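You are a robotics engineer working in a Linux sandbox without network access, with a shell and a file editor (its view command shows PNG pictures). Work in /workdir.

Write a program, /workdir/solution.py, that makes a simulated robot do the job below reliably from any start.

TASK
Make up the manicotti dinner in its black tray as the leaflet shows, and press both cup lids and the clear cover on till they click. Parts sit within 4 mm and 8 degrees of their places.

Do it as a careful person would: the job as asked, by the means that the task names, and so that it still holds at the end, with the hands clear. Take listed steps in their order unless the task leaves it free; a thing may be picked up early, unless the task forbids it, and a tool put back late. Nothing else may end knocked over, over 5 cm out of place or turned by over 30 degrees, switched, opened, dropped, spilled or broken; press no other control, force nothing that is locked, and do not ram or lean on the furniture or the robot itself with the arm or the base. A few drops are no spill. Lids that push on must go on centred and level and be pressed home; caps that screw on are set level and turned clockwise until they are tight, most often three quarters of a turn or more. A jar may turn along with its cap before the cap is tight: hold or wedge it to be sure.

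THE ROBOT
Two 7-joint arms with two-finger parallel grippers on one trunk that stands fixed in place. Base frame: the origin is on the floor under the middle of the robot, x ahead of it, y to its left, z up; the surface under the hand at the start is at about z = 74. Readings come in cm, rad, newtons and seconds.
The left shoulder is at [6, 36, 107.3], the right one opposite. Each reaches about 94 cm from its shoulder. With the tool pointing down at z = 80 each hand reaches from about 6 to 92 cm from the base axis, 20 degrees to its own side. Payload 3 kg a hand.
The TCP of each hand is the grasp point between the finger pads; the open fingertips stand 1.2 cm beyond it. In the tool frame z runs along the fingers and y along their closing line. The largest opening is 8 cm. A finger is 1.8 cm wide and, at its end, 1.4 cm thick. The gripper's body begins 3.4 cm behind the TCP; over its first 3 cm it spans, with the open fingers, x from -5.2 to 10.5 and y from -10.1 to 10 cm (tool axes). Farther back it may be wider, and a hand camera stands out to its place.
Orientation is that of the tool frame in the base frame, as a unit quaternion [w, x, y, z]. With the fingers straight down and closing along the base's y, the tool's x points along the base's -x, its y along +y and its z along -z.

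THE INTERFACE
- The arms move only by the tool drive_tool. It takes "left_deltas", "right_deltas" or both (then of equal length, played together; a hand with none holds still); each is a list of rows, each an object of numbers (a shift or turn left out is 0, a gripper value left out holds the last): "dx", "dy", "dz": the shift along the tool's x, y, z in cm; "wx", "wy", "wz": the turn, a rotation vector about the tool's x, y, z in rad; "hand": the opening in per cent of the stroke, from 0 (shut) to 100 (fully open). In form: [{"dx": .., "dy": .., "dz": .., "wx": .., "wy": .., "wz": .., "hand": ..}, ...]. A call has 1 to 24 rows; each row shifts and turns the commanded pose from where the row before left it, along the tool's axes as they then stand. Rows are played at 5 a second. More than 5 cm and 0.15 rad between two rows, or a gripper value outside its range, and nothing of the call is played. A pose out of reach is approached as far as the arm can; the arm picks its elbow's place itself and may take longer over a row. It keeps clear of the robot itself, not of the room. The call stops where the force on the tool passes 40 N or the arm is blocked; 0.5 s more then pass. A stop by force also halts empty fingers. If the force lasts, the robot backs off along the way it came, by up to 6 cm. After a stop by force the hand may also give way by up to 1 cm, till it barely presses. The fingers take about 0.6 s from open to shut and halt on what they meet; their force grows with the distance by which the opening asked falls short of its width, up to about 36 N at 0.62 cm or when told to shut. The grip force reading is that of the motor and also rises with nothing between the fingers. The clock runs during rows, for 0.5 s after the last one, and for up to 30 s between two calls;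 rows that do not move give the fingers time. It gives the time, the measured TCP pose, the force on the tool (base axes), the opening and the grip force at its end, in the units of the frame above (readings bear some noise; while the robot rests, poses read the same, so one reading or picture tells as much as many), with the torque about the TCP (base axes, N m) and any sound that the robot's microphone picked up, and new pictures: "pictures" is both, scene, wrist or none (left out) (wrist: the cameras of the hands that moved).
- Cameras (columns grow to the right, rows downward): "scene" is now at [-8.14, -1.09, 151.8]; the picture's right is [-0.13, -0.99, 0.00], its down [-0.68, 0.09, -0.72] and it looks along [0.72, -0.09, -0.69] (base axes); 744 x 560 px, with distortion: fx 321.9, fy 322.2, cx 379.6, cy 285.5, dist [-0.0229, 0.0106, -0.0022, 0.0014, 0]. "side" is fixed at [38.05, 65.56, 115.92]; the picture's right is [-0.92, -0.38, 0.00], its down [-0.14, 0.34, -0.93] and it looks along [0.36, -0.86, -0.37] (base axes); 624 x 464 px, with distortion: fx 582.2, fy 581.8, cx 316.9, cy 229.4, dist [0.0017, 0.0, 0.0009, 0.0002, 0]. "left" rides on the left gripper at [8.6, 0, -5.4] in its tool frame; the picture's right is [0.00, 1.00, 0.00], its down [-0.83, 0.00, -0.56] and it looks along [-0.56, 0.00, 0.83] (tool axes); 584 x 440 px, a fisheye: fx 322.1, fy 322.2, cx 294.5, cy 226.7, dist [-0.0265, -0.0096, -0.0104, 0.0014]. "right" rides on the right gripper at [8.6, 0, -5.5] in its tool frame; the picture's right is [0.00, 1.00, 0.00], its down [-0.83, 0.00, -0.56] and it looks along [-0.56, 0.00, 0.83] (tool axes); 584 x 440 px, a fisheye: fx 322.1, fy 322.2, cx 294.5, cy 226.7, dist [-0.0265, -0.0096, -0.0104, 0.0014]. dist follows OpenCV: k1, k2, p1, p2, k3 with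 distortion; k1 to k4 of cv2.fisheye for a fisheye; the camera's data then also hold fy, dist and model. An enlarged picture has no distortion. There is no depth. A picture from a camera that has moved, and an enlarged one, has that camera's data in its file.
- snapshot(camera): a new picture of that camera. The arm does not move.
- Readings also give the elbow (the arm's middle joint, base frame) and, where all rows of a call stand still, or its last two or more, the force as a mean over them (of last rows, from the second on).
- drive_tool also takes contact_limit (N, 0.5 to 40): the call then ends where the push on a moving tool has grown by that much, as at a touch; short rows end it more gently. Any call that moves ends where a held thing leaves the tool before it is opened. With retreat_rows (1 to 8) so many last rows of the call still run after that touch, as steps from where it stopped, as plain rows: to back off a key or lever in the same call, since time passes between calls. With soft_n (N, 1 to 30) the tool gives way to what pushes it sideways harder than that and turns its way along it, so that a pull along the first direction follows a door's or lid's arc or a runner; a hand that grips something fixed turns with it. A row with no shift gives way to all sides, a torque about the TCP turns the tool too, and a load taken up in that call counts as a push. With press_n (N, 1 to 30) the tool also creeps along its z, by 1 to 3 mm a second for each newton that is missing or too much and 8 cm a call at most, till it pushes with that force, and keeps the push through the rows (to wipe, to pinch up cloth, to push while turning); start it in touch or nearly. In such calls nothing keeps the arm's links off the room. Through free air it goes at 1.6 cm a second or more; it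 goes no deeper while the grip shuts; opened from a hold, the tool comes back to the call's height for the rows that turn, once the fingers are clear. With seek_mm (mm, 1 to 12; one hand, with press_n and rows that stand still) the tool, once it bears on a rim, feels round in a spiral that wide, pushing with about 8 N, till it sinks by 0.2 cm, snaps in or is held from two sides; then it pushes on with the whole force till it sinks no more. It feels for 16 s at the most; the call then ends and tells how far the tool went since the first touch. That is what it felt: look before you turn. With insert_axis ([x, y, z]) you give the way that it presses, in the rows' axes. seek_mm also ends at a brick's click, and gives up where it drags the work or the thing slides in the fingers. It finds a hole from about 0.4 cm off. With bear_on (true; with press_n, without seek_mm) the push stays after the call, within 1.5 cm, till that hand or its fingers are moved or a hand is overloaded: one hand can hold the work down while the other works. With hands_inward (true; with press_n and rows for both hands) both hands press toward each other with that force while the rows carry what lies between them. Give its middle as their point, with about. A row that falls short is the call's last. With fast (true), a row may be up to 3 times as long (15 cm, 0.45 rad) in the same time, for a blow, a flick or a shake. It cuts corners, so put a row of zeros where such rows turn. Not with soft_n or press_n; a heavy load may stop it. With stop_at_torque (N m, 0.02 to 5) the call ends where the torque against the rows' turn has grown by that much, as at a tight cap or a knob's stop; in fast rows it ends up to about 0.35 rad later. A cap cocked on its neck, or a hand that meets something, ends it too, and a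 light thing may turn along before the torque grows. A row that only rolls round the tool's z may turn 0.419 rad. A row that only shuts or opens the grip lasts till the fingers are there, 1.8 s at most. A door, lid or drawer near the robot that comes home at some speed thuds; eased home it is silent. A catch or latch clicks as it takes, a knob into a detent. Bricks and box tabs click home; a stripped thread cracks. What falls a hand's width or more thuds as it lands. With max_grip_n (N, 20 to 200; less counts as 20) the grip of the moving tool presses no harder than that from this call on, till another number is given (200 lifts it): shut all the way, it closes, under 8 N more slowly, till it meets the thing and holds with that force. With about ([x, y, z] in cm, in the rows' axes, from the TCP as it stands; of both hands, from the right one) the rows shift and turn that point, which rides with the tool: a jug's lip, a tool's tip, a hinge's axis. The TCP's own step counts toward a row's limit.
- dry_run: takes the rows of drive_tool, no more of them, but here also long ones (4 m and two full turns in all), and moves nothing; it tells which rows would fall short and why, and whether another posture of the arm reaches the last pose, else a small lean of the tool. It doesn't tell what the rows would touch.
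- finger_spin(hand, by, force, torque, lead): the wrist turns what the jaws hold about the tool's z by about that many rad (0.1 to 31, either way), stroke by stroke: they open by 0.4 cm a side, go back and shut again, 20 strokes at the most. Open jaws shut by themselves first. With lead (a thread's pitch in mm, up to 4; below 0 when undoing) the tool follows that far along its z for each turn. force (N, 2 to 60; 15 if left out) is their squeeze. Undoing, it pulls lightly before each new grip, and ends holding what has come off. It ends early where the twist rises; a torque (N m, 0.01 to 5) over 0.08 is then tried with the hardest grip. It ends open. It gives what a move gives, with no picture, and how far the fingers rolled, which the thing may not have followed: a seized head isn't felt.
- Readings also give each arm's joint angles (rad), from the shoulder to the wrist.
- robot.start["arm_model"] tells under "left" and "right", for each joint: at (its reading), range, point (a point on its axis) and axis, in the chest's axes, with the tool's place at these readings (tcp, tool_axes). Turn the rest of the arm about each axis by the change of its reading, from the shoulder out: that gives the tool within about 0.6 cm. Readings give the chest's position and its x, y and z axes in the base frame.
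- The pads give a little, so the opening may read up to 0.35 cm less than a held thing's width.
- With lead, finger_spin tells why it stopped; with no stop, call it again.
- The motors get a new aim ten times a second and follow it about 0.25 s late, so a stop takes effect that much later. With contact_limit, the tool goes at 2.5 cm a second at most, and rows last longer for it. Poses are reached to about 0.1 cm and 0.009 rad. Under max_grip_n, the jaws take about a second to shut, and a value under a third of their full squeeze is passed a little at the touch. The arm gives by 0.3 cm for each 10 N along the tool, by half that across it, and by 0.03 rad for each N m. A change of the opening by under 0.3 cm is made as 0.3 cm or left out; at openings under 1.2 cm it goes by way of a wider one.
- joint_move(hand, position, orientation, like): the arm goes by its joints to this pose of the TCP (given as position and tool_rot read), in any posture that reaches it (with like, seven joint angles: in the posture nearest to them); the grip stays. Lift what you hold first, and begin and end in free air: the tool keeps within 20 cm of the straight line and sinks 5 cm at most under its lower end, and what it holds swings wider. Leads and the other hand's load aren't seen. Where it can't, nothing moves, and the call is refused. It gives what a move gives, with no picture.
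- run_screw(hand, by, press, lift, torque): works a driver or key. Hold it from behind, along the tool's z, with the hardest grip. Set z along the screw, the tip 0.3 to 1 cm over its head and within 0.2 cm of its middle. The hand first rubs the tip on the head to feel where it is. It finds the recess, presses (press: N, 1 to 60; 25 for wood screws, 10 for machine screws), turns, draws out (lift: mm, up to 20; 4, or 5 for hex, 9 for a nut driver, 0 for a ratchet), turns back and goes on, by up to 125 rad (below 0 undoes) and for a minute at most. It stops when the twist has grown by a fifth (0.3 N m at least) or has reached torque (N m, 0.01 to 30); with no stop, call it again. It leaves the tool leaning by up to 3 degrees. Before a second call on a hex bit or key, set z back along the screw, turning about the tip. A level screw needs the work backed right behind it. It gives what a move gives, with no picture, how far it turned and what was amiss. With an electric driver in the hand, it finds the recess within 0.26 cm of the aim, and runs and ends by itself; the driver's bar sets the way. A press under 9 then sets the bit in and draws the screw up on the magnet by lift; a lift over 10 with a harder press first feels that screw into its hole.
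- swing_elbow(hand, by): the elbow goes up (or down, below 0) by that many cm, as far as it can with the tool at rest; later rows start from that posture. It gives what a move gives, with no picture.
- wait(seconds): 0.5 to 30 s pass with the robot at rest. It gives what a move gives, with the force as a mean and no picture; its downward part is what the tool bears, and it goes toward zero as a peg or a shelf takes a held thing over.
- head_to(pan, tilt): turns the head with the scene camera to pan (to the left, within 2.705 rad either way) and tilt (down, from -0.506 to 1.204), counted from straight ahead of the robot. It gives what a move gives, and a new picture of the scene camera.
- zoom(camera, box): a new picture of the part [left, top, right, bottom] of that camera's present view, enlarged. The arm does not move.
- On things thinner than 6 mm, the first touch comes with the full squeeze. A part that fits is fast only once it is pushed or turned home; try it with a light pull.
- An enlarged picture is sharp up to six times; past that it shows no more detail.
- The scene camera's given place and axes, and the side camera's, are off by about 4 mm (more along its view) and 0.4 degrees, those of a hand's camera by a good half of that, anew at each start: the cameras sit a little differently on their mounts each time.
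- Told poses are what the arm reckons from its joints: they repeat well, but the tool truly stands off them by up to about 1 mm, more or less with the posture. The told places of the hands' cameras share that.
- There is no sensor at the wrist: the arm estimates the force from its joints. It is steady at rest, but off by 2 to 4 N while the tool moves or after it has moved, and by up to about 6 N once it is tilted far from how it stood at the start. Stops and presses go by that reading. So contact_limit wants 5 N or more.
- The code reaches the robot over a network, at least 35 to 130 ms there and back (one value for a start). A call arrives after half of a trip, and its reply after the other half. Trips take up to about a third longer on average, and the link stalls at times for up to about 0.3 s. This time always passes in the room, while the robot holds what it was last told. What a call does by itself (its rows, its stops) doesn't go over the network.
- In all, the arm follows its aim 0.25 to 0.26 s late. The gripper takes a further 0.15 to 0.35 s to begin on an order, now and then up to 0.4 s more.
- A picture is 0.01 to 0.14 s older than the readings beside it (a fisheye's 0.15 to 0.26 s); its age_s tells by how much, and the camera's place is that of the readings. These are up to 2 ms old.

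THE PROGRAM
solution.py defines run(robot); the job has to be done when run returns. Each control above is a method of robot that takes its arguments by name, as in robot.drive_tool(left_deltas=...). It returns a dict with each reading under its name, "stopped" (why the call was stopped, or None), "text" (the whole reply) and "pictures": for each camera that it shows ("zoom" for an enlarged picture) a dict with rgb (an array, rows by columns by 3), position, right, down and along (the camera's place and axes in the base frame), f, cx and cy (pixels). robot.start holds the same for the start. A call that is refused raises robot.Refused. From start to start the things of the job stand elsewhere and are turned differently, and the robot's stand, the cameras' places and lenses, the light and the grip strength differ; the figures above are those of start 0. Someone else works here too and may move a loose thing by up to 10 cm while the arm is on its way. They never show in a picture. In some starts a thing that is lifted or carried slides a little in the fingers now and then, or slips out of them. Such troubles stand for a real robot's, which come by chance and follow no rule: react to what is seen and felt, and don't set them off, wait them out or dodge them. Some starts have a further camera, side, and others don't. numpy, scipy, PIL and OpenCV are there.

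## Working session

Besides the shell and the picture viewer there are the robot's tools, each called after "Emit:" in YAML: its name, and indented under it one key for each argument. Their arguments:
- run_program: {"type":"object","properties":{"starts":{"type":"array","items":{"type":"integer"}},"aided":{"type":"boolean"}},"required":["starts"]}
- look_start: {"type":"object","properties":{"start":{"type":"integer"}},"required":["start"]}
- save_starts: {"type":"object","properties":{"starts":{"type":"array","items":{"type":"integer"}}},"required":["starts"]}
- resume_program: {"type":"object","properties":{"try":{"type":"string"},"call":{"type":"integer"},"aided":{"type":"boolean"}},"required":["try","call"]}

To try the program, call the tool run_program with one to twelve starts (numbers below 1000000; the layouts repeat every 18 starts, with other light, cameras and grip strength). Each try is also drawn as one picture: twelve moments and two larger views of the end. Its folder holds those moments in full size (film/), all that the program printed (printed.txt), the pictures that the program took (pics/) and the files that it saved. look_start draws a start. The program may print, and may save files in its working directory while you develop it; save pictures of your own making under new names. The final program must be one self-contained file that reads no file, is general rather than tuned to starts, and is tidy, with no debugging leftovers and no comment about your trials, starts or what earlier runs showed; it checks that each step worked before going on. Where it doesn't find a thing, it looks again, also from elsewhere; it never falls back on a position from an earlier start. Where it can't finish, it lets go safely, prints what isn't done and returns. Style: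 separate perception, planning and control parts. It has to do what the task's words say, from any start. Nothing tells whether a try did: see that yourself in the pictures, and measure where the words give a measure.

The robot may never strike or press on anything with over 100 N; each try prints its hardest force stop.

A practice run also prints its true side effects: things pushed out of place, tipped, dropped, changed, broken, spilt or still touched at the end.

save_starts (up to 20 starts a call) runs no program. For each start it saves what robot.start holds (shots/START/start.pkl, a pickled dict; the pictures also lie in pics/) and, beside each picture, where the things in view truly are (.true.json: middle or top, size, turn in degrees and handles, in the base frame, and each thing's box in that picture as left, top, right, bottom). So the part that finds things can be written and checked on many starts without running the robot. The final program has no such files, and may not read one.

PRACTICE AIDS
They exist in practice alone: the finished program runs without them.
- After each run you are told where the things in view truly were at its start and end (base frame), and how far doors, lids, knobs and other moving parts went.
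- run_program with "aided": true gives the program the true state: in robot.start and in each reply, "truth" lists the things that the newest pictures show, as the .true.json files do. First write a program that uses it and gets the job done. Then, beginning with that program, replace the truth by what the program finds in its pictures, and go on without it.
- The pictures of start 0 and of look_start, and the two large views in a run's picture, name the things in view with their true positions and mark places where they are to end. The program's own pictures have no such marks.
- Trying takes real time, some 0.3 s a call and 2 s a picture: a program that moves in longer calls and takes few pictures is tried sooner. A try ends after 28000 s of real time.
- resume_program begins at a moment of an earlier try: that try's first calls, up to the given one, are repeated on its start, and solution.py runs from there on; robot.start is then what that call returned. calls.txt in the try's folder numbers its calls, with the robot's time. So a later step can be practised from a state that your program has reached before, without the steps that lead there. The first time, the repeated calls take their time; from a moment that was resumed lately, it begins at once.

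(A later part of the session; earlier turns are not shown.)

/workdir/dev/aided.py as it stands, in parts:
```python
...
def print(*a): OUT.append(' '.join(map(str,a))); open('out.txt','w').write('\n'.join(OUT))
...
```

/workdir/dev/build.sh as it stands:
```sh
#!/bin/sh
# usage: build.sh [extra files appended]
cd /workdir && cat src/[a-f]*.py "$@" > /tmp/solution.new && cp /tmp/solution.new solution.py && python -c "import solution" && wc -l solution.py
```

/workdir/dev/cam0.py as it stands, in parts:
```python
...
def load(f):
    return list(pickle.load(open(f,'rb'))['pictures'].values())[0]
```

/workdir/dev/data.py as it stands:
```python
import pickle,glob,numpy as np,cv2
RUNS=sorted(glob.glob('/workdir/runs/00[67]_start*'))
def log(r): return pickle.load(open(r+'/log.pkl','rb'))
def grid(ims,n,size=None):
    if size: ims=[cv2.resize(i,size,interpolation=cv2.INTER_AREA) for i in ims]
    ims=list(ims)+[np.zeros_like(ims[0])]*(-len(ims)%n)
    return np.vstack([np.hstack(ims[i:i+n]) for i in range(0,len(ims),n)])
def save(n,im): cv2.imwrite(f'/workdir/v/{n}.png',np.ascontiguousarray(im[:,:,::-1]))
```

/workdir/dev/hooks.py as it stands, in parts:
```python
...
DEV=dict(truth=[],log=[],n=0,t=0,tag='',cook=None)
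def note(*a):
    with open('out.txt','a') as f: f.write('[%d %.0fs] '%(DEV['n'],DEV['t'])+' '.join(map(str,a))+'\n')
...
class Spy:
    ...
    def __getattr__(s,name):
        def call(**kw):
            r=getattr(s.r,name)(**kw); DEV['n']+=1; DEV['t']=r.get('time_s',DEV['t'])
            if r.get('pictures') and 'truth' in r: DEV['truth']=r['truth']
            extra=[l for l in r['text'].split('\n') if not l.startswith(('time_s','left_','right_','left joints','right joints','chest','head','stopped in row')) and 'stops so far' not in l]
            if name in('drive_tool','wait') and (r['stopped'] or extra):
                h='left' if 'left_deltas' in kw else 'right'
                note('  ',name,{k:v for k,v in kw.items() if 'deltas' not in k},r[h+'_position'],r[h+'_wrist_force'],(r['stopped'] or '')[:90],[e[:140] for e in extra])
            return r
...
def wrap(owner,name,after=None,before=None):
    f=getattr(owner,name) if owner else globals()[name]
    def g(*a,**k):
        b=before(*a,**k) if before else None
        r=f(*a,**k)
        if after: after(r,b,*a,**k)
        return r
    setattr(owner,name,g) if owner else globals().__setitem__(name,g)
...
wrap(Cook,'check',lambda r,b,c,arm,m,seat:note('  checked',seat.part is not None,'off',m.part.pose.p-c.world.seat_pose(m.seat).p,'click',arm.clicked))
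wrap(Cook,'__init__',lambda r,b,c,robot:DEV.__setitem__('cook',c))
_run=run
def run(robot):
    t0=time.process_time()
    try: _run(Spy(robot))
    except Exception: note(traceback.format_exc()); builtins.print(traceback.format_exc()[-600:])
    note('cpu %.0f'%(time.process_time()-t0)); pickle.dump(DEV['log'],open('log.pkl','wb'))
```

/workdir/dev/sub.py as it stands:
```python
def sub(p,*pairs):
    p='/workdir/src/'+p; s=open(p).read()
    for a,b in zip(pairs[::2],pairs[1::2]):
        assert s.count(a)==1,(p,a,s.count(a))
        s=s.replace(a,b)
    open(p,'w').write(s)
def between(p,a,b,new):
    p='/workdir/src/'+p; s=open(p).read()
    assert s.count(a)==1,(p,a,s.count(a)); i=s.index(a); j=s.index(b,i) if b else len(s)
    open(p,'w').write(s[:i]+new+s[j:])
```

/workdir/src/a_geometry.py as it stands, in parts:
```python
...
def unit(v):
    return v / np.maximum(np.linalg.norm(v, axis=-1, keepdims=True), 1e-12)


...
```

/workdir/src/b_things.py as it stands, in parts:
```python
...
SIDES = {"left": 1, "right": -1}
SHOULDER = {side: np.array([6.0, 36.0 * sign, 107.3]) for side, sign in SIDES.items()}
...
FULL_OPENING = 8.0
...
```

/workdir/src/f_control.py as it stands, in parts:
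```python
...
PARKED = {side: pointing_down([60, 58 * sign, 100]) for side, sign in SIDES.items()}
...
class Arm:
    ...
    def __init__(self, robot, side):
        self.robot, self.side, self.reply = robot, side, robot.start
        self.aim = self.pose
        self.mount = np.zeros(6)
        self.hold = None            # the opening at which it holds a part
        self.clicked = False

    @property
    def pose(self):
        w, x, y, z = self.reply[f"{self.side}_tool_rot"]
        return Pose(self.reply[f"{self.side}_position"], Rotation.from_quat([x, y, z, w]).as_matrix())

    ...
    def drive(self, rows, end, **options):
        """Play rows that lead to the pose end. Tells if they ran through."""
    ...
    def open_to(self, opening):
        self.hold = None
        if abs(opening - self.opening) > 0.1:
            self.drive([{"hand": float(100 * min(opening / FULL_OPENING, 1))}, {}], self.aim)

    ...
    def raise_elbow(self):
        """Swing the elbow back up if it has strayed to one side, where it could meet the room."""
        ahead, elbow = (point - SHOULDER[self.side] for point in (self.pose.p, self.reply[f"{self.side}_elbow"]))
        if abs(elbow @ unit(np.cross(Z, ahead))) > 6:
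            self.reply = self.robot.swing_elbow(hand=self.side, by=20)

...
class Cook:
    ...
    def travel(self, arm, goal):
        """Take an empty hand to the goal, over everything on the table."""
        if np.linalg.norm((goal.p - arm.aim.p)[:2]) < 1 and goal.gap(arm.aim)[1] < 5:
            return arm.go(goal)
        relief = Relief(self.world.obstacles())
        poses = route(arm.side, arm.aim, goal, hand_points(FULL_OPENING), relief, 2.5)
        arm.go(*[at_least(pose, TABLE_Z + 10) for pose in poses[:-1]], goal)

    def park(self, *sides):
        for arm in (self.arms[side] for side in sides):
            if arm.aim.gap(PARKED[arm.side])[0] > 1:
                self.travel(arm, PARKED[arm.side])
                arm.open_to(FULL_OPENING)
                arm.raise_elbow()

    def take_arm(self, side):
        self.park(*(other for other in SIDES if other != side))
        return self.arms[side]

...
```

View /tmp/c1.png

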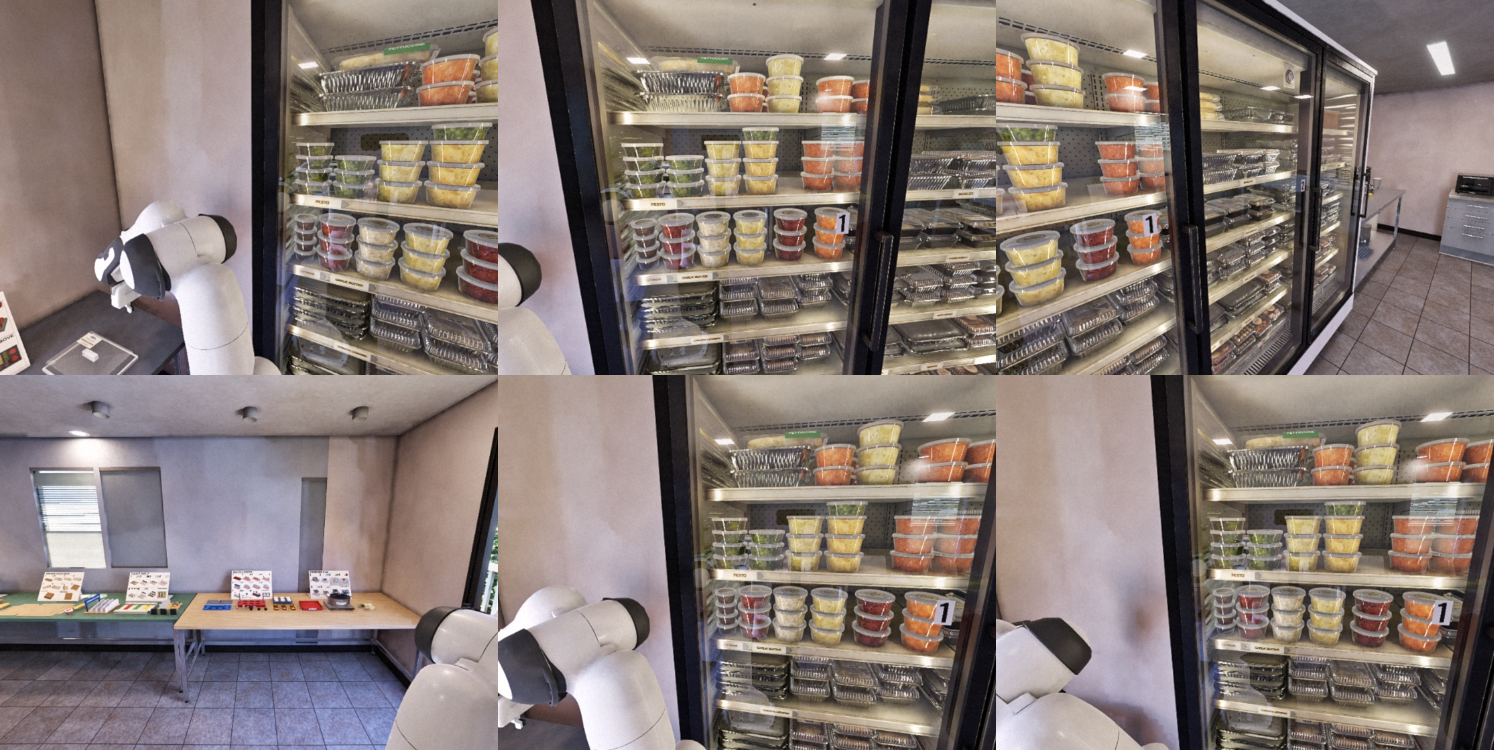

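```bash
cd /workdir && python - <<'E'
exec(open('dev/sub.py').read())
sub('f_control.py','''                self.travel(arm, PARKED[arm.side])
                arm.open_to(FULL_OPENING)
                arm.raise_elbow()
''','''                arm.raise_elbow()
                self.travel(arm, PARKED[arm.side])
                arm.open_to(FULL_OPENING)
                arm.raise_elbow()
''')
s=open('dev/hooks.py').read()
s=s.replace('''            extra=[l for''','''            if 'right_elbow' in r:
                DEV['ymin']=min(DEV.get('ymin',0),r['right_elbow'][1])
                if r['right_elbow'][1]<-45.5: note('  ELBOW far',name,r['right_elbow'],r['right_position'])
            if name=='swing_elbow': note('  SWING',kw,r[kw['hand']+'_elbow'],r[kw['hand']+'_position'])
            extra=[l for''')
s=s.replace("note('cpu %.0f'%(time.process_time()-t0))","note('cpu %.0f'%(time.process_time()-t0),'elbow ymin',DEV.get('ymin'))")
s=s.replace("wrap(Cook,'__init__'","""def _sway(arm):
    a,e=(p-SHOULDER[arm.side] for p in (arm.pose.p,arm.reply[arm.side+'_elbow'])); note('  sway',arm.side,'%.1f'%(SIDES[arm.side]*e@unit(np.cross(Z,a))),arm.pose.p)
wrap(Arm,'raise_elbow',before=_sway)
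wrap(Cook,'__init__'""")
open('dev/hooks.py','w').write(s)
E
dev/build.sh dev/hooks.py
```

```text
1878 solution.py
```

Emit:
run_program:
  starts: [24,31,36,40,45,49]
  aided: true

```text
start 24: the program ran to its end; ended at 615 s after 405 calls; force stops 1, the hardest at 40 N; side effects: none; picture: runs/038_start24/film.png
truly, at the start (base frame, cm): frozen cheese manicotti middle [83.0, 30.0, 76.6], turned -71.0 degrees; frozen spinach manicotti middle [85.8, 20.0, 76.6], turned -78.0 degrees; frozen cheese manicotti middle [84.4, 25.0, 76.6], turned -72.0 degrees; frozen spinach manicotti middle [87.2, 15.0, 76.6], turned -76.0 degrees; frozen meatball middle [72.4, 25.9, 76.9], turned -74.0 degrees; frozen meatball middle [74.8, 19.5, 76.9], turned -24.0 degrees; frozen meatball middle [76.1, 12.8, 76.9], turned 26.0 degrees; marinara portion cup middle [64.9, 21.7, 77.0], turned -74.0 degrees; pesto portion cup middle [67.5, 12.5, 77.0], turned -74.0 degrees; portion cup lid middle [60.8, -7.1, 74.5], turned -60.0 degrees; portion cup lid middle [62.4, -24.0, 74.5], turned -92.0 degrees; dome cover middle [73.0, -44.9, 76.6], turned -7.0 degrees; dinner tray middle [77.6, -14.0, 75.3], turned -90.0 degrees
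truly, at the end (base frame, cm): frozen cheese manicotti middle [80.2, -3.7, 75.8], turned -90.0 degrees; frozen spinach manicotti middle [80.3, -8.3, 75.8], turned -89.0 degrees; frozen cheese manicotti middle [80.2, -12.8, 75.8], turned -90.0 degrees; frozen spinach manicotti middle [80.2, -17.4, 75.8], turned -90.0 degrees; frozen meatball middle [72.3, -4.4, 76.1], turned -90.0 degrees; frozen meatball middle [72.3, -10.5, 76.1], turned -40.0 degrees; frozen meatball middle [72.3, -16.6, 76.1], turned 25.0 degrees; marinara portion cup middle [81.9, -23.3, 76.2], turned -104.0 degrees; pesto portion cup middle [73.7, -23.3, 76.2], turned -89.0 degrees; portion cup lid middle [73.7, -23.3, 77.9], turned -45.0 degrees; portion cup lid middle [81.9, -23.3, 77.9], turned -77.0 degrees; dome cover middle [77.7, -13.9, 78.6], turned -90.0 degrees
The dinner is made up; lids and cover clicked home.

start 31: the program ran to its end; ended at 607 s after 388 calls; force stops 0; side effects: none; picture: runs/038_start31/film.png
truly, at the start (base frame, cm): frozen cheese manicotti middle [83.6, 24.0, 76.6], turned -98.0 degrees; frozen spinach manicotti middle [81.6, 13.8, 76.6], turned -105.0 degrees; frozen cheese manicotti middle [82.6, 18.9, 76.6], turned -99.0 degrees; frozen spinach manicotti middle [80.5, 8.7, 76.6], turned -103.0 degrees; frozen meatball middle [72.4, 25.3, 76.9], turned -101.0 degrees; frozen meatball middle [71.6, 18.5, 76.9], turned -51.0 degrees; frozen meatball middle [69.7, 12.0, 76.9], turned -1.0 degrees; marinara portion cup middle [63.8, 25.0, 77.0], turned -101.0 degrees; pesto portion cup middle [61.9, 15.6, 77.0], turned -101.0 degrees; portion cup lid middle [61.4, -17.5, 74.5], turned -86.0 degrees; portion cup lid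 middle [61.4, -29.2, 74.5], turned -83.0 degrees; dome cover middle [84.0, -42.6, 76.6], turned -11.0 degrees; dinner tray middle [77.6, -14.0, 75.3], turned -90.0 degrees; prep board middle [74.4, 17.9, 74.6], turned -101.0 degrees
truly, at the end (base frame, cm): frozen cheese manicotti middle [80.3, -12.7, 75.8], turned -90.0 degrees; frozen spinach manicotti middle [80.2, -8.3, 75.8], turned -90.0 degrees; frozen cheese manicotti middle [80.2, -3.8, 75.8], turned -90.0 degrees; frozen spinach manicotti middle [80.2, -17.4, 75.8], turned -90.0 degrees; frozen meatball middle [72.3, -4.4, 76.1], turned -117.0 degrees; frozen meatball middle [72.3, -10.5, 76.1], turned -67.0 degrees; frozen meatball middle [72.2, -16.6, 76.2], turned -20.0 degrees; marinara portion cup middle [81.8, -23.3, 76.2], turned -131.0 degrees; pesto portion cup middle [73.6, -23.3, 76.2], turned -116.0 degrees; portion cup lid middle [73.6, -23.3, 77.9], turned -70.0 degrees; portion cup lid middle [81.8, -23.3, 77.9], turned -67.0 degrees; dome cover middle [77.7, -13.9, 78.6], turned -90.0 degrees
The dinner is made up; lids and cover clicked home.

start 36: the program ran to its end; ended at 549 s after 358 calls; force stops 0; side effects: none; picture: runs/038_start36/film.png
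truly, at the start (base frame, cm): frozen cheese manicotti middle [80.3, 22.9, 76.6], turned -89.0 degrees; frozen spinach manicotti middle [79.9, 12.5, 76.6], turned -96.0 degrees; frozen cheese manicotti middle [80.1, 17.7, 76.6], turned -90.0 degrees; frozen spinach manicotti middle [79.7, 7.3, 76.6], turned -94.0 degrees; frozen meatball middle [69.0, 22.3, 76.9], turned -92.0 degrees; frozen meatball middle [69.3, 15.5, 76.9], turned -42.0 degrees; frozen meatball middle [68.5, 8.7, 76.9], turned 8.0 degrees; marinara portion cup middle [60.6, 20.6, 77.0], turned -92.0 degrees; pesto portion cup middle [60.2, 11.0, 77.0], turned -92.0 degrees; portion cup lid middle [62.2, -15.4, 74.5], turned -86.0 degrees; portion cup lid middle [63.3, -24.5, 74.5], turned -93.0 degrees; dome cover middle [71.5, -44.1, 76.6], turned 6.0 degrees; dinner tray middle [77.6, -14.0, 75.3], turned -90.0 degrees; prep board middle [72.2, 15.4, 74.6], turned -92.0 degrees
truly, at the end (base frame, cm): frozen cheese manicotti middle [80.3, -3.6, 75.8], turned -90.0 degrees; frozen spinach manicotti middle [80.4, -8.3, 75.8], turned -90.0 degrees; frozen cheese manicotti middle [80.3, -12.9, 75.8], turned -90.0 degrees; frozen spinach manicotti middle [80.3, -17.5, 75.8], turned -90.0 degrees; frozen meatball middle [72.3, -4.4, 76.1], turned -109.0 degrees; frozen meatball middle [72.3, -10.5, 76.1], turned -58.0 degrees; frozen meatball middle [72.3, -16.6, 76.1], turned 22.0 degrees; marinara portion cup middle [81.7, -23.2, 76.2], turned -75.0 degrees; pesto portion cup middle [73.6, -23.2, 76.2], turned -90.0 degrees; portion cup lid middle [73.6, -23.2, 77.9], turned -69.0 degrees; portion cup lid middle [81.7, -23.2, 77.9], turned -76.0 degrees; dome cover middle [77.7, -13.9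, 78.6], turned -90.0 degrees
The dinner is made up; lids and cover clicked home.

start 40: the program ran to its end; ended at 601 s after 383 calls; force stops 0; side effects: none; picture: runs/038_start40/film.png
truly, at the start (base frame, cm): frozen cheese manicotti middle [80.1, 26.9, 76.6], turned -89.0 degrees; frozen spinach manicotti middle [79.8, 16.5, 76.6], turned -96.0 degrees; frozen cheese manicotti middle [80.0, 21.7, 76.6], turned -90.0 degrees; frozen spinach manicotti middle [79.6, 11.3, 76.6], turned -94.0 degrees; frozen meatball middle [68.8, 26.2, 76.9], turned -92.0 degrees; frozen meatball middle [69.2, 19.4, 76.9], turned -42.0 degrees; frozen meatball middle [68.4, 12.7, 76.9], turned 8.0 degrees; marinara portion cup middle [60.4, 24.5, 77.0], turned -92.0 degrees; pesto portion cup middle [60.1, 14.9, 77.0], turned -92.0 degrees; portion cup lid middle [63.2, -8.7, 74.5], turned -89.0 degrees; portion cup lid middle [62.0, -26.3, 74.5], turned -123.0 degrees; dome cover middle [74.9, -48.6, 76.6], turned -20.0 degrees; dinner tray middle [77.6, -14.0, 75.3], turned -90.0 degrees; prep board middle [72.1, 19.3, 74.6], turned -92.0 degrees
truly, at the end (base frame, cm): frozen cheese manicotti middle [80.3, -12.9, 75.8], turned -90.0 degrees; frozen spinach manicotti middle [80.3, -8.3, 75.8], turned -90.0 degrees; frozen cheese manicotti middle [80.4, -3.7, 75.8], turned -89.0 degrees; frozen spinach manicotti middle [80.3, -17.4, 75.8], turned -90.0 degrees; frozen meatball middle [72.3, -4.4, 76.1], turned -107.0 degrees; frozen meatball middle [72.3, -10.5, 76.1], turned -57.0 degrees; frozen meatball middle [72.3, -16.6, 76.1], turned 24.0 degrees; marinara portion cup middle [81.8, -23.3, 76.2], turned -91.0 degrees; pesto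 portion cup middle [73.6, -23.3, 76.2], turned -106.0 degrees; portion cup lid middle [73.6, -23.3, 77.9], turned -73.0 degrees; portion cup lid middle [81.8, -23.3, 77.9], turned -107.0 degrees; dome cover middle [77.7, -13.9, 78.6], turned -90.0 degrees
The dinner is made up; lids and cover clicked home.

start 45: the program ran to its end; ended at 576 s after 379 calls; force stops 0; side effects: none; picture: runs/038_start45/film.png
truly, at the start (base frame, cm): frozen cheese manicotti middle [83.8, 26.0, 76.6], turned -86.0 degrees; frozen spinach manicotti middle [84.1, 15.6, 76.6], turned -93.0 degrees; frozen cheese manicotti middle [84.0, 20.8, 76.6], turned -87.0 degrees; frozen spinach manicotti middle [84.2, 10.4, 76.6], turned -91.0 degrees; frozen meatball middle [72.6, 24.7, 76.9], turned -89.0 degrees; frozen meatball middle [73.3, 17.9, 76.9], turned -39.0 degrees; frozen meatball middle [72.9, 11.1, 76.9], turned 11.0 degrees; marinara portion cup middle [64.3, 22.5, 77.0], turned -89.0 degrees; pesto portion cup middle [64.6, 12.9, 77.0], turned -89.0 degrees; portion cup lid middle [60.9, -10.0, 74.5], turned -103.0 degrees; portion cup lid middle [61.5, -26.0, 74.5], turned -69.0 degrees; dome cover middle [79.7, -48.9, 76.6], turned -14.0 degrees; prep board middle [76.2, 18.0, 74.6], turned -89.0 degrees; dinner tray middle [77.6, -14.0, 75.3], turned -90.0 degrees
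truly, at the end (base frame, cm): frozen cheese manicotti middle [80.3, -12.9, 75.8], turned -90.0 degrees; frozen spinach manicotti middle [80.3, -8.3, 75.8], turned -90.0 degrees; frozen cheese manicotti middle [80.3, -3.7, 75.8], turned -90.0 degrees; frozen spinach manicotti middle [80.4, -17.5, 75.8], turned -90.0 degrees; frozen meatball middle [72.3, -4.4, 76.2], turned -105.0 degrees; frozen meatball middle [72.3, -10.5, 76.1], turned -50.0 degrees; frozen meatball middle [72.3, -16.6, 76.2], turned -9.0 degrees; marinara portion cup middle [81.8, -23.3, 76.2], turned -101.0 degrees; pesto portion cup middle [73.6, -23.3, 76.2], turned -102.0 degrees; portion cup lid middle [73.6, -23.3, 77.9], turned -86.0 degrees; portion cup lid middle [81.8, -23.3, 77.9], turned -52.0 degrees; dome cover middle [77.7, -13.9, 78.6], turned -90.0 degrees
spinach manicotti for the slot 2: the part slipped out of the fingers
The dinner is made up; lids and cover clicked home.

start 49: the program ran to its end; ended at 575 s after 381 calls; force stops 0; side effects: none; picture: runs/038_start49/film.png
truly, at the start (base frame, cm): frozen cheese manicotti middle [83.6, 24.0, 76.6], turned -98.0 degrees; frozen spinach manicotti middle [81.6, 13.8, 76.6], turned -105.0 degrees; frozen cheese manicotti middle [82.6, 18.9, 76.6], turned -99.0 degrees; frozen spinach manicotti middle [80.5, 8.7, 76.6], turned -103.0 degrees; frozen meatball middle [72.4, 25.3, 76.9], turned -101.0 degrees; frozen meatball middle [71.6, 18.5, 76.9], turned -51.0 degrees; frozen meatball middle [69.7, 12.0, 76.9], turned -1.0 degrees; marinara portion cup middle [63.8, 25.0, 77.0], turned -101.0 degrees; pesto portion cup middle [61.9, 15.6, 77.0], turned -101.0 degrees; portion cup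 lid middle [61.4, -17.5, 74.5], turned -86.0 degrees; portion cup lid middle [61.4, -29.2, 74.5], turned -83.0 degrees; dome cover middle [84.0, -42.6, 76.6], turned -11.0 degrees; prep board middle [74.4, 17.9, 74.6], turned -101.0 degrees; dinner tray middle [77.6, -14.0, 75.3], turned -90.0 degrees
truly, at the end (base frame, cm): frozen cheese manicotti middle [80.4, -12.9, 75.8], turned -90.0 degrees; frozen spinach manicotti middle [80.3, -8.2, 75.8], turned -91.0 degrees; frozen cheese manicotti middle [80.3, -3.7, 75.8], turned -89.0 degrees; frozen spinach manicotti middle [80.4, -17.5, 75.8], turned -90.0 degrees; frozen meatball middle [72.3, -4.4, 76.1], turned -123.0 degrees; frozen meatball middle [72.3, -10.5, 76.2], turned -61.0 degrees; frozen meatball middle [72.3, -16.6, 76.2], turned -20.0 degrees; marinara portion cup middle [81.7, -23.3, 76.2], turned -129.0 degrees; pesto portion cup middle [73.5, -23.3, 76.2], turned -116.0 degrees; portion cup lid middle [73.5, -23.3, 77.9], turned -70.0 degrees; portion cup lid middle [81.7, -23.3, 77.9], turned -64.0 degrees; dome cover middle [77.7, -13.9, 78.6], turned -90.0 degrees
The dinner is made up; lids and cover clicked home.
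```

```bash
cd /workdir && for d in runs/038_*; do echo $d $(tail -1 $d/out.txt) swings $(grep -c SWING $d/out.txt) far $(grep -c 'ELBOW far' $d/out.txt) sway: $(grep 'sway right' $d/out.txt | awk '{print $5}' | tr '\n' ' '); done; grep -h 'SWING\|ELBOW far' runs/038_*/out.txt | cut -c1-150 | head -30; grep -n -B14 -A22 -E 'passed|40 N|force stop|hardest' runs/038_start24/out.txt | cut -c1-300 | head -70
```

```text
runs/038_start24 [405 615s] cpu 25 elbow ymin -41.01 swings 0 far 0 sway: -0.1 -1.2 1.0 -0.7 0.0 -0.5 0.3 -0.3 1.3 -0.4 2.3 -0.2 -1.3 -0.4
runs/038_start31 [388 607s] cpu 25 elbow ymin -41.2 swings 0 far 0 sway: 0.0 -1.4 0.6 -0.9 -0.3 -0.5 0.8 -0.2 0.3 -0.2 2.7 0.0 -2.1 -0.8
runs/038_start36 [358 549s] cpu 22 elbow ymin -43.12 swings 0 far 0 sway: -0.1 -1.3 0.8 -0.8 0.3 -0.2 1.4 0.1 1.4 0.2 4.1 0.4 -0.2 0.0
runs/038_start40 [383 601s] cpu 23 elbow ymin -43.19 swings 0 far 0 sway: 0.2 -0.8 1.4 -0.5 0.5 -0.4 0.2 -0.4 0.2 -0.3 3.3 0.2 -0.6 -0.1
runs/038_start45 [379 576s] cpu 27 elbow ymin -41.71 swings 0 far 0 sway: -0.4 -1.3 0.7 -0.8 0.5 -0.6 0.9 -0.6 1.9 -0.2 -2.1 -0.9
runs/038_start49 [381 575s] cpu 23 elbow ymin -40.91 swings 0 far 0 sway: -0.3 -1.7 -0.0 -1.2 -0.8 -0.8 0.4 -0.7 -0.1 -0.5 2.0 -0.3 -2.2 -0.9
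36-[47 79s]   felt [ 0.03 -0.05  0.21] 0.31 [-1.6, -0.6, 0.6]
37-[53 85s]   tray True [-0.01  0.   -0.  ] -0.02
38-[53 85s]   see check 17 spinach manicotti 3.0 0.85 [80.27 -3.85 75.75] -0 moved [ 0.02 -0.14 -0.  ] ERR [ 0.07 -0.15 -0.05] yaw -0.5 tilt 0.0/0 
39-[53 85s]   checked False off [ 0.02 -0.14 -0.  ] click False
40-[53 85s]   sway left -1.6 [76.65 -3.68 81.66]
41-[54 90s]   sway left -1.4 [ 60.04  57.97 100.09]
42-[57 95s]   see close_in 18 spinach manicotti 11.0 0.93 [80.25 -3.7  75.78] 0 moved [-0.02  0.15  0.04] ERR [ 0.05 -0.   -0.02] yaw 0.2 tilt 0.0/0 
43-[60 98s]   see close_in 19 spinach manicotti 3.0 0.91 [80.29 -3.74 75.76] -0 moved [ 0.04 -0.04 -0.02] ERR [ 0.09 -0.04 -0.04] yaw -0.2 tilt 0.0/0 
44-[60 98s] MOVE spinach manicotti right -> slot 4 cost 1.5 | [80.29 -3.74 76.67] yaw -0 pitch 12 room 0.48 reach 2.5 | [ 80.19 -17.52  76.65] yaw -0 pitch 12 room 2.00 reach 7.1
45-[63 104s]   felt [-0.07  0.04  0.05] 0.31 [-0.9, -0.9, -0.7]
46-[64 105s]   gripped 2.62 41.9 [-0.07  0.13  0.08]
47-[67 110s]   held 20 [-0.08 -0.04  0.12] 0.3 q0.89 ERR [ 0.12 -0.02 -0.03] yaw -0.2 tilt 0.1/1 
48-[67 110s]   tray True [0.1  0.1  0.04] -0.00
49-[69 113s]   felt [-0.01  0.03  0.2 ] 0.09 [-1.1, -0.9, -0.3]
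50:[70 114s]    drive_tool {} [80.13, -17.36, 76.58] [0.6, -1.0, 0.2] stopped in row 2 (right hand): the force on the tool passed its limit at 40 N (the reading []
51-[75 119s]   tray True [0.09 0.13 0.02] 0.02
52-[75 119s]   see check 21 spinach manicotti 3.0 0.93 [ 80.2  -17.36  75.81] -0 moved [-0.09  0.03  0.04] ERR [-0.    0.04  0.01] yaw -0.3 tilt 0.0/0 
53-[75 119s]   checked True off [-0.09  0.03  0.04] click False
54-[75 119s]   sway right 0.0 [ 80.25 -17.51  81.68]
55-[76 123s]   sway right -0.5 [ 60.08 -58.09  99.98]
56-[79 127s]   see close_in 22 cheese manicotti 11.0 0.97 [84.42 24.83 76.55] 18 moved [-0.17 -0.13  0.  ] ERR [ 0.02 -0.17 -0.05] yaw -0.4 tilt 0.0/0 
57-[82 130s]   see close_in 23 cheese manicotti 3.0 0.96 [84.4  24.85 76.55] 18 moved [-0.02  0.02 -0.01] ERR [ 0.   -0.15 -0.05] yaw -0.3 tilt 0.0/0 
58-[82 130s] MOVE cheese manicotti left -> slot 1 cost 6.8 | [81.35 23.87 77.45] yaw 18 pitch 12 room 0.70 reach 7.1 | [77.13 -3.58 76.69] yaw -0 pitch 12 room 0.43 reach 1.9
59-[85 136s]   felt [ 0.03  0.02 -0.08] 0.20 [-2.1, 1.4, 1.8]
60-[86 138s]   gripped 2.62 42.4 [ 0.03  0.02 -0.08]
61-[90 145s]   held 24 [-0.03 -0.01 -0.04] 0.0 q0.94 ERR [ 0.01 -0.12  0.02] yaw -0.3 tilt 0.0/0 
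62-[90 145s]   tray True [0.01 0.01 0.01] -0.01
63-[92 149s]    drive_tool {'contact_limit': 5} [77.03, -3.7, 76.58] [-1.8, 0.1, 1.0] stopped in row 9 (left hand): the force on the tool changed by as much as was asked; the c []
64-[92 149s]   felt [ 0.  -0.   0.2] 0.10 [-1.8, 0.1, 1.0]
65-[98 155s]   tray True [ 0.   -0.01 -0.02] -0.09
66-[98 155s]   see check 25 cheese manicotti 3.0 0.90 [80.15 -3.76 75.75] -1 moved [-0.12 -0.03  0.02] ERR [-0.05 -0.16 -0.05] yaw -0.6 tilt 0.0/0 
67-[98 155s]   checked False off [-0.12 -0.03  0.02] click False
68-[98 155s]   sway left -1.5 [77.12 -3.57 81.72]
69-[99 160s]   sway left -1.4 [60.35 57.97 99.94]
70-[102 165s]   see close_in 26 cheese manicotti 11.0 0.95 [80.24 -3.61 75.76] -0 moved [0.09 0.15 0.01] ERR [ 0.04 -0.01 -0.04] yaw -0.2 tilt 0.0/0 
71-[105 168s]   see close_in 27 cheese manicotti 3.0 0.96 [80.19 -3.6  75.77] -0 moved [-0.05  0.01  0.01] ERR [-0.01 -0.   -0.03] yaw -0.2 tilt 0.0/0 
72-[105 168s] MOVE cheese manicotti right -> slot 3 cost 2.8 | [80.19 -3.6  76.68] yaw -0 pitch 12 room 0.37 reach 2.5 | [ 80.22 -12.93  76.64] yaw -0 pitch 12 room 0.47 reach 5.8
```

```bash
cd /workdir && grep -H 'passed its limit\|arm was blocked' runs/*/out.txt | cut -c1-230; ls runs/*/out.txt | wc -l; grep -n 'limit\|40 N' runs/038_start24/*.txt | grep -v out.txt | head; sed -n 66,74p runs/038_start24/calls.txt; ls runs/038_start24/pics | sed -n 40,60p | tr '\n' ' '
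```

```text
runs/020_start38/out.txt:[110 183s]    drive_tool {'contact_limit': 5} [77.05, -3.7, 76.6] [2.0, -1.0, 0.3] stopped in row 9 (left hand): the force on the tool passed its limit at 40 N (the readings []
runs/034_start36/out.txt:[477 784s]    drive_tool {} [59.92, -57.63, 98.63] [-0.5, 0.4, -0.3] stopped in row 16 (right hand): the arm was blocked (forearm on something outside); the co ['the right forearm leant on something, up to
runs/034_start36/out.txt:[478 786s]    drive_tool {} [60.0, -61.46, 99.53] [-0.4, 0.5, 0.5] stopped in row 2 (right hand): the arm was blocked (forearm on something outside); the com ['the right forearm leant on something, up to 1
runs/034_start36/out.txt:[493 812s]    drive_tool {} [60.04, -58.12, 98.58] [0.9, 1.5, -1.7] stopped in row 16 (right hand): the arm was blocked (forearm on something outside); the co ['the right forearm leant on something, up to 
runs/038_start24/out.txt:[70 114s]    drive_tool {} [80.13, -17.36, 76.58] [0.6, -1.0, 0.2] stopped in row 2 (right hand): the force on the tool passed its limit at 40 N (the reading []
95
66 109.8 s wait
67 109.9 s snapshot
68 110.8 s drive_tool
69 113.1 s drive_tool
70 114.3 s drive_tool
71 115.4 s drive_tool
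72 116.2 s drive_tool
73 117.7 s drive_tool
74 118.8 s wait
043_left.png 053_left.json 053_left.png 065_left.json 065_left.png 071_right.json 071_right.png 074_right.json 074_right.png 083_right.json 083_right.png 092_right.json 092_right.png 097_left.json 097_left.png 101_left.json 101_left.png 111_left.json 111_left.png 120_left.json 120_left.png 
```

```bash
cd /workdir && python - <<'E'
exec(open('dev/sub.py').read())
sub('f_control.py','''        self.hold = None
        if abs(opening - self.opening) > 0.1:
            self.drive([{"hand": float(100 * min(opening / FULL_OPENING, 1))}, {}], self.aim)
''','''        self.hold, rows = None, [{"hand": float(100 * min(opening / FULL_OPENING, 1))}, {}]
        for _ in range(2):
            if abs(opening - self.opening) < 0.1 or self.drive(rows, self.aim):
                break
''')
E
cat > /tmp/l1.py <<'E'
exec(open('/workdir/dev/lib2.py').read())
import json,re
best={}
for r in sorted(glob.glob('/workdir/runs/0*_start*')):
    s=int(re.findall(r'start(\d+)',r)[0]); f=sorted(glob.glob(r+'/pics/*zoom.png'))
    if len(f)>=6 and int(os.path.basename(f[0])[:3])<12: best[s]=f
print(sorted(best), sorted({s%18 for s in best}))
tiles=[]
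for s in sorted(best):
    f=best[s][4]; im=cv2.imread(f); j=json.load(open(f[:-3]+'json'))
    if not tiles: print(im.shape,j)
    tiles.append((s,im))
pickle.dump(tiles,open('/tmp/tiles.pkl','wb'))
cv2.imwrite('/tmp/c1.png',tiles[0][1])
E
OPENBLAS_NUM_THREADS=1 timeout 200 python /tmp/l1.py
```

```text
[23, 24, 28, 31, 36, 39, 40, 41, 43, 44, 45, 47, 48, 49, 50, 51] [0, 3, 4, 5, 6, 7, 8, 9, 10, 11, 12, 13, 14, 15]
(564, 744, 3) {'position': [-8.12, -1.17, 151.88], 'right': [-0.1395, -0.9902, 0.0], 'down': [-0.6778, 0.0955, -0.729], 'along': [0.7219, -0.1017, -0.6845], 'f': 1376.7, 'cx': 368.9, 'cy': 297.0, 'age_s': 0.029}
```

View /tmp/c1.png

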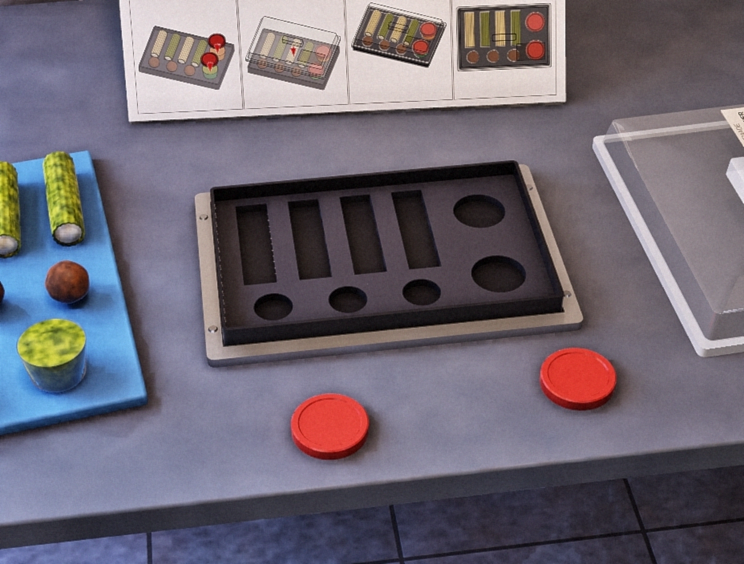

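```bash
cd /workdir && cat > /tmp/l1.py <<'E'
exec(open('/workdir/dev/lib2.py').read())
import json,re
best={}
for r in sorted(glob.glob('/workdir/runs/0*_start*')):
    s=int(re.findall(r'start(\d+)',r)[0])
    for f in sorted(glob.glob(r+'/pics/*zoom.json')):
        j=json.load(open(f))
        if abs(j['along'][1]+0.10)<0.03 and 1300<j['f']<1450: best[s%18]=(s,f[:-4]+'png'); break
print(sorted(best))
T=[]
for k in sorted(best):
    s,f=best[k]; im=cv2.imread(f)[0:120,110:590].copy(); cv2.putText(im,str(s),(5,112),0,0.7,(0,0,255),2); T.append(im)
T+=[np.zeros_like(T[0])]*(-len(T)%3)
cv2.imwrite('/tmp/c1.png',np.vstack([np.hstack(T[i:i+3]) for i in range(0,len(T),3)]))
E
OPENBLAS_NUM_THREADS=1 timeout 200 python /tmp/l1.py
```

```text
[0, 3, 4, 5, 6, 7, 8, 9, 10, 11, 12, 13, 14, 15]
```

View /tmp/c1.png

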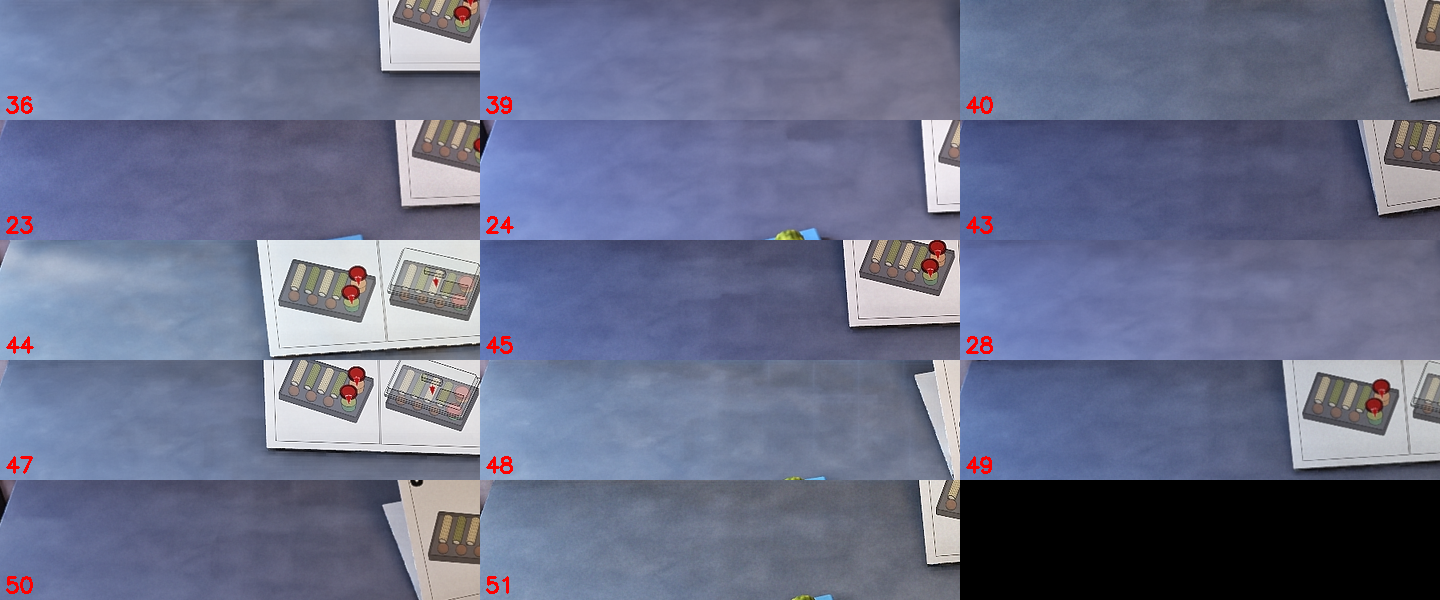

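```bash
cd /workdir && sed -i "s/and 1300<j\['f'\]<1450/and abs(j['cx']-370)<120/; s/\[0:120,110:590\]/[0:135,20:720]/; s/%3)/%2)/; s/T\[i:i+3\]/T[i:i+2]/; s/len(T),3)/len(T),2)/" /tmp/l1.py && OPENBLAS_NUM_THREADS=1 timeout 200 python /tmp/l1.py; ls runs | wc -l; ls runs | head -20 | tr '\n' ' '
```

```text
[0, 3, 4, 5, 6, 7, 8, 9, 10, 11, 12, 13, 14, 15]
121
002_start0 003_start0 004_start0 005_start0 006_start1 006_start2 006_start3 006_start4 006_start5 006_start6 007_start10 007_start11 007_start12 007_start13 007_start2 007_start7 007_start8 007_start9 008_start14 008_start15 
```

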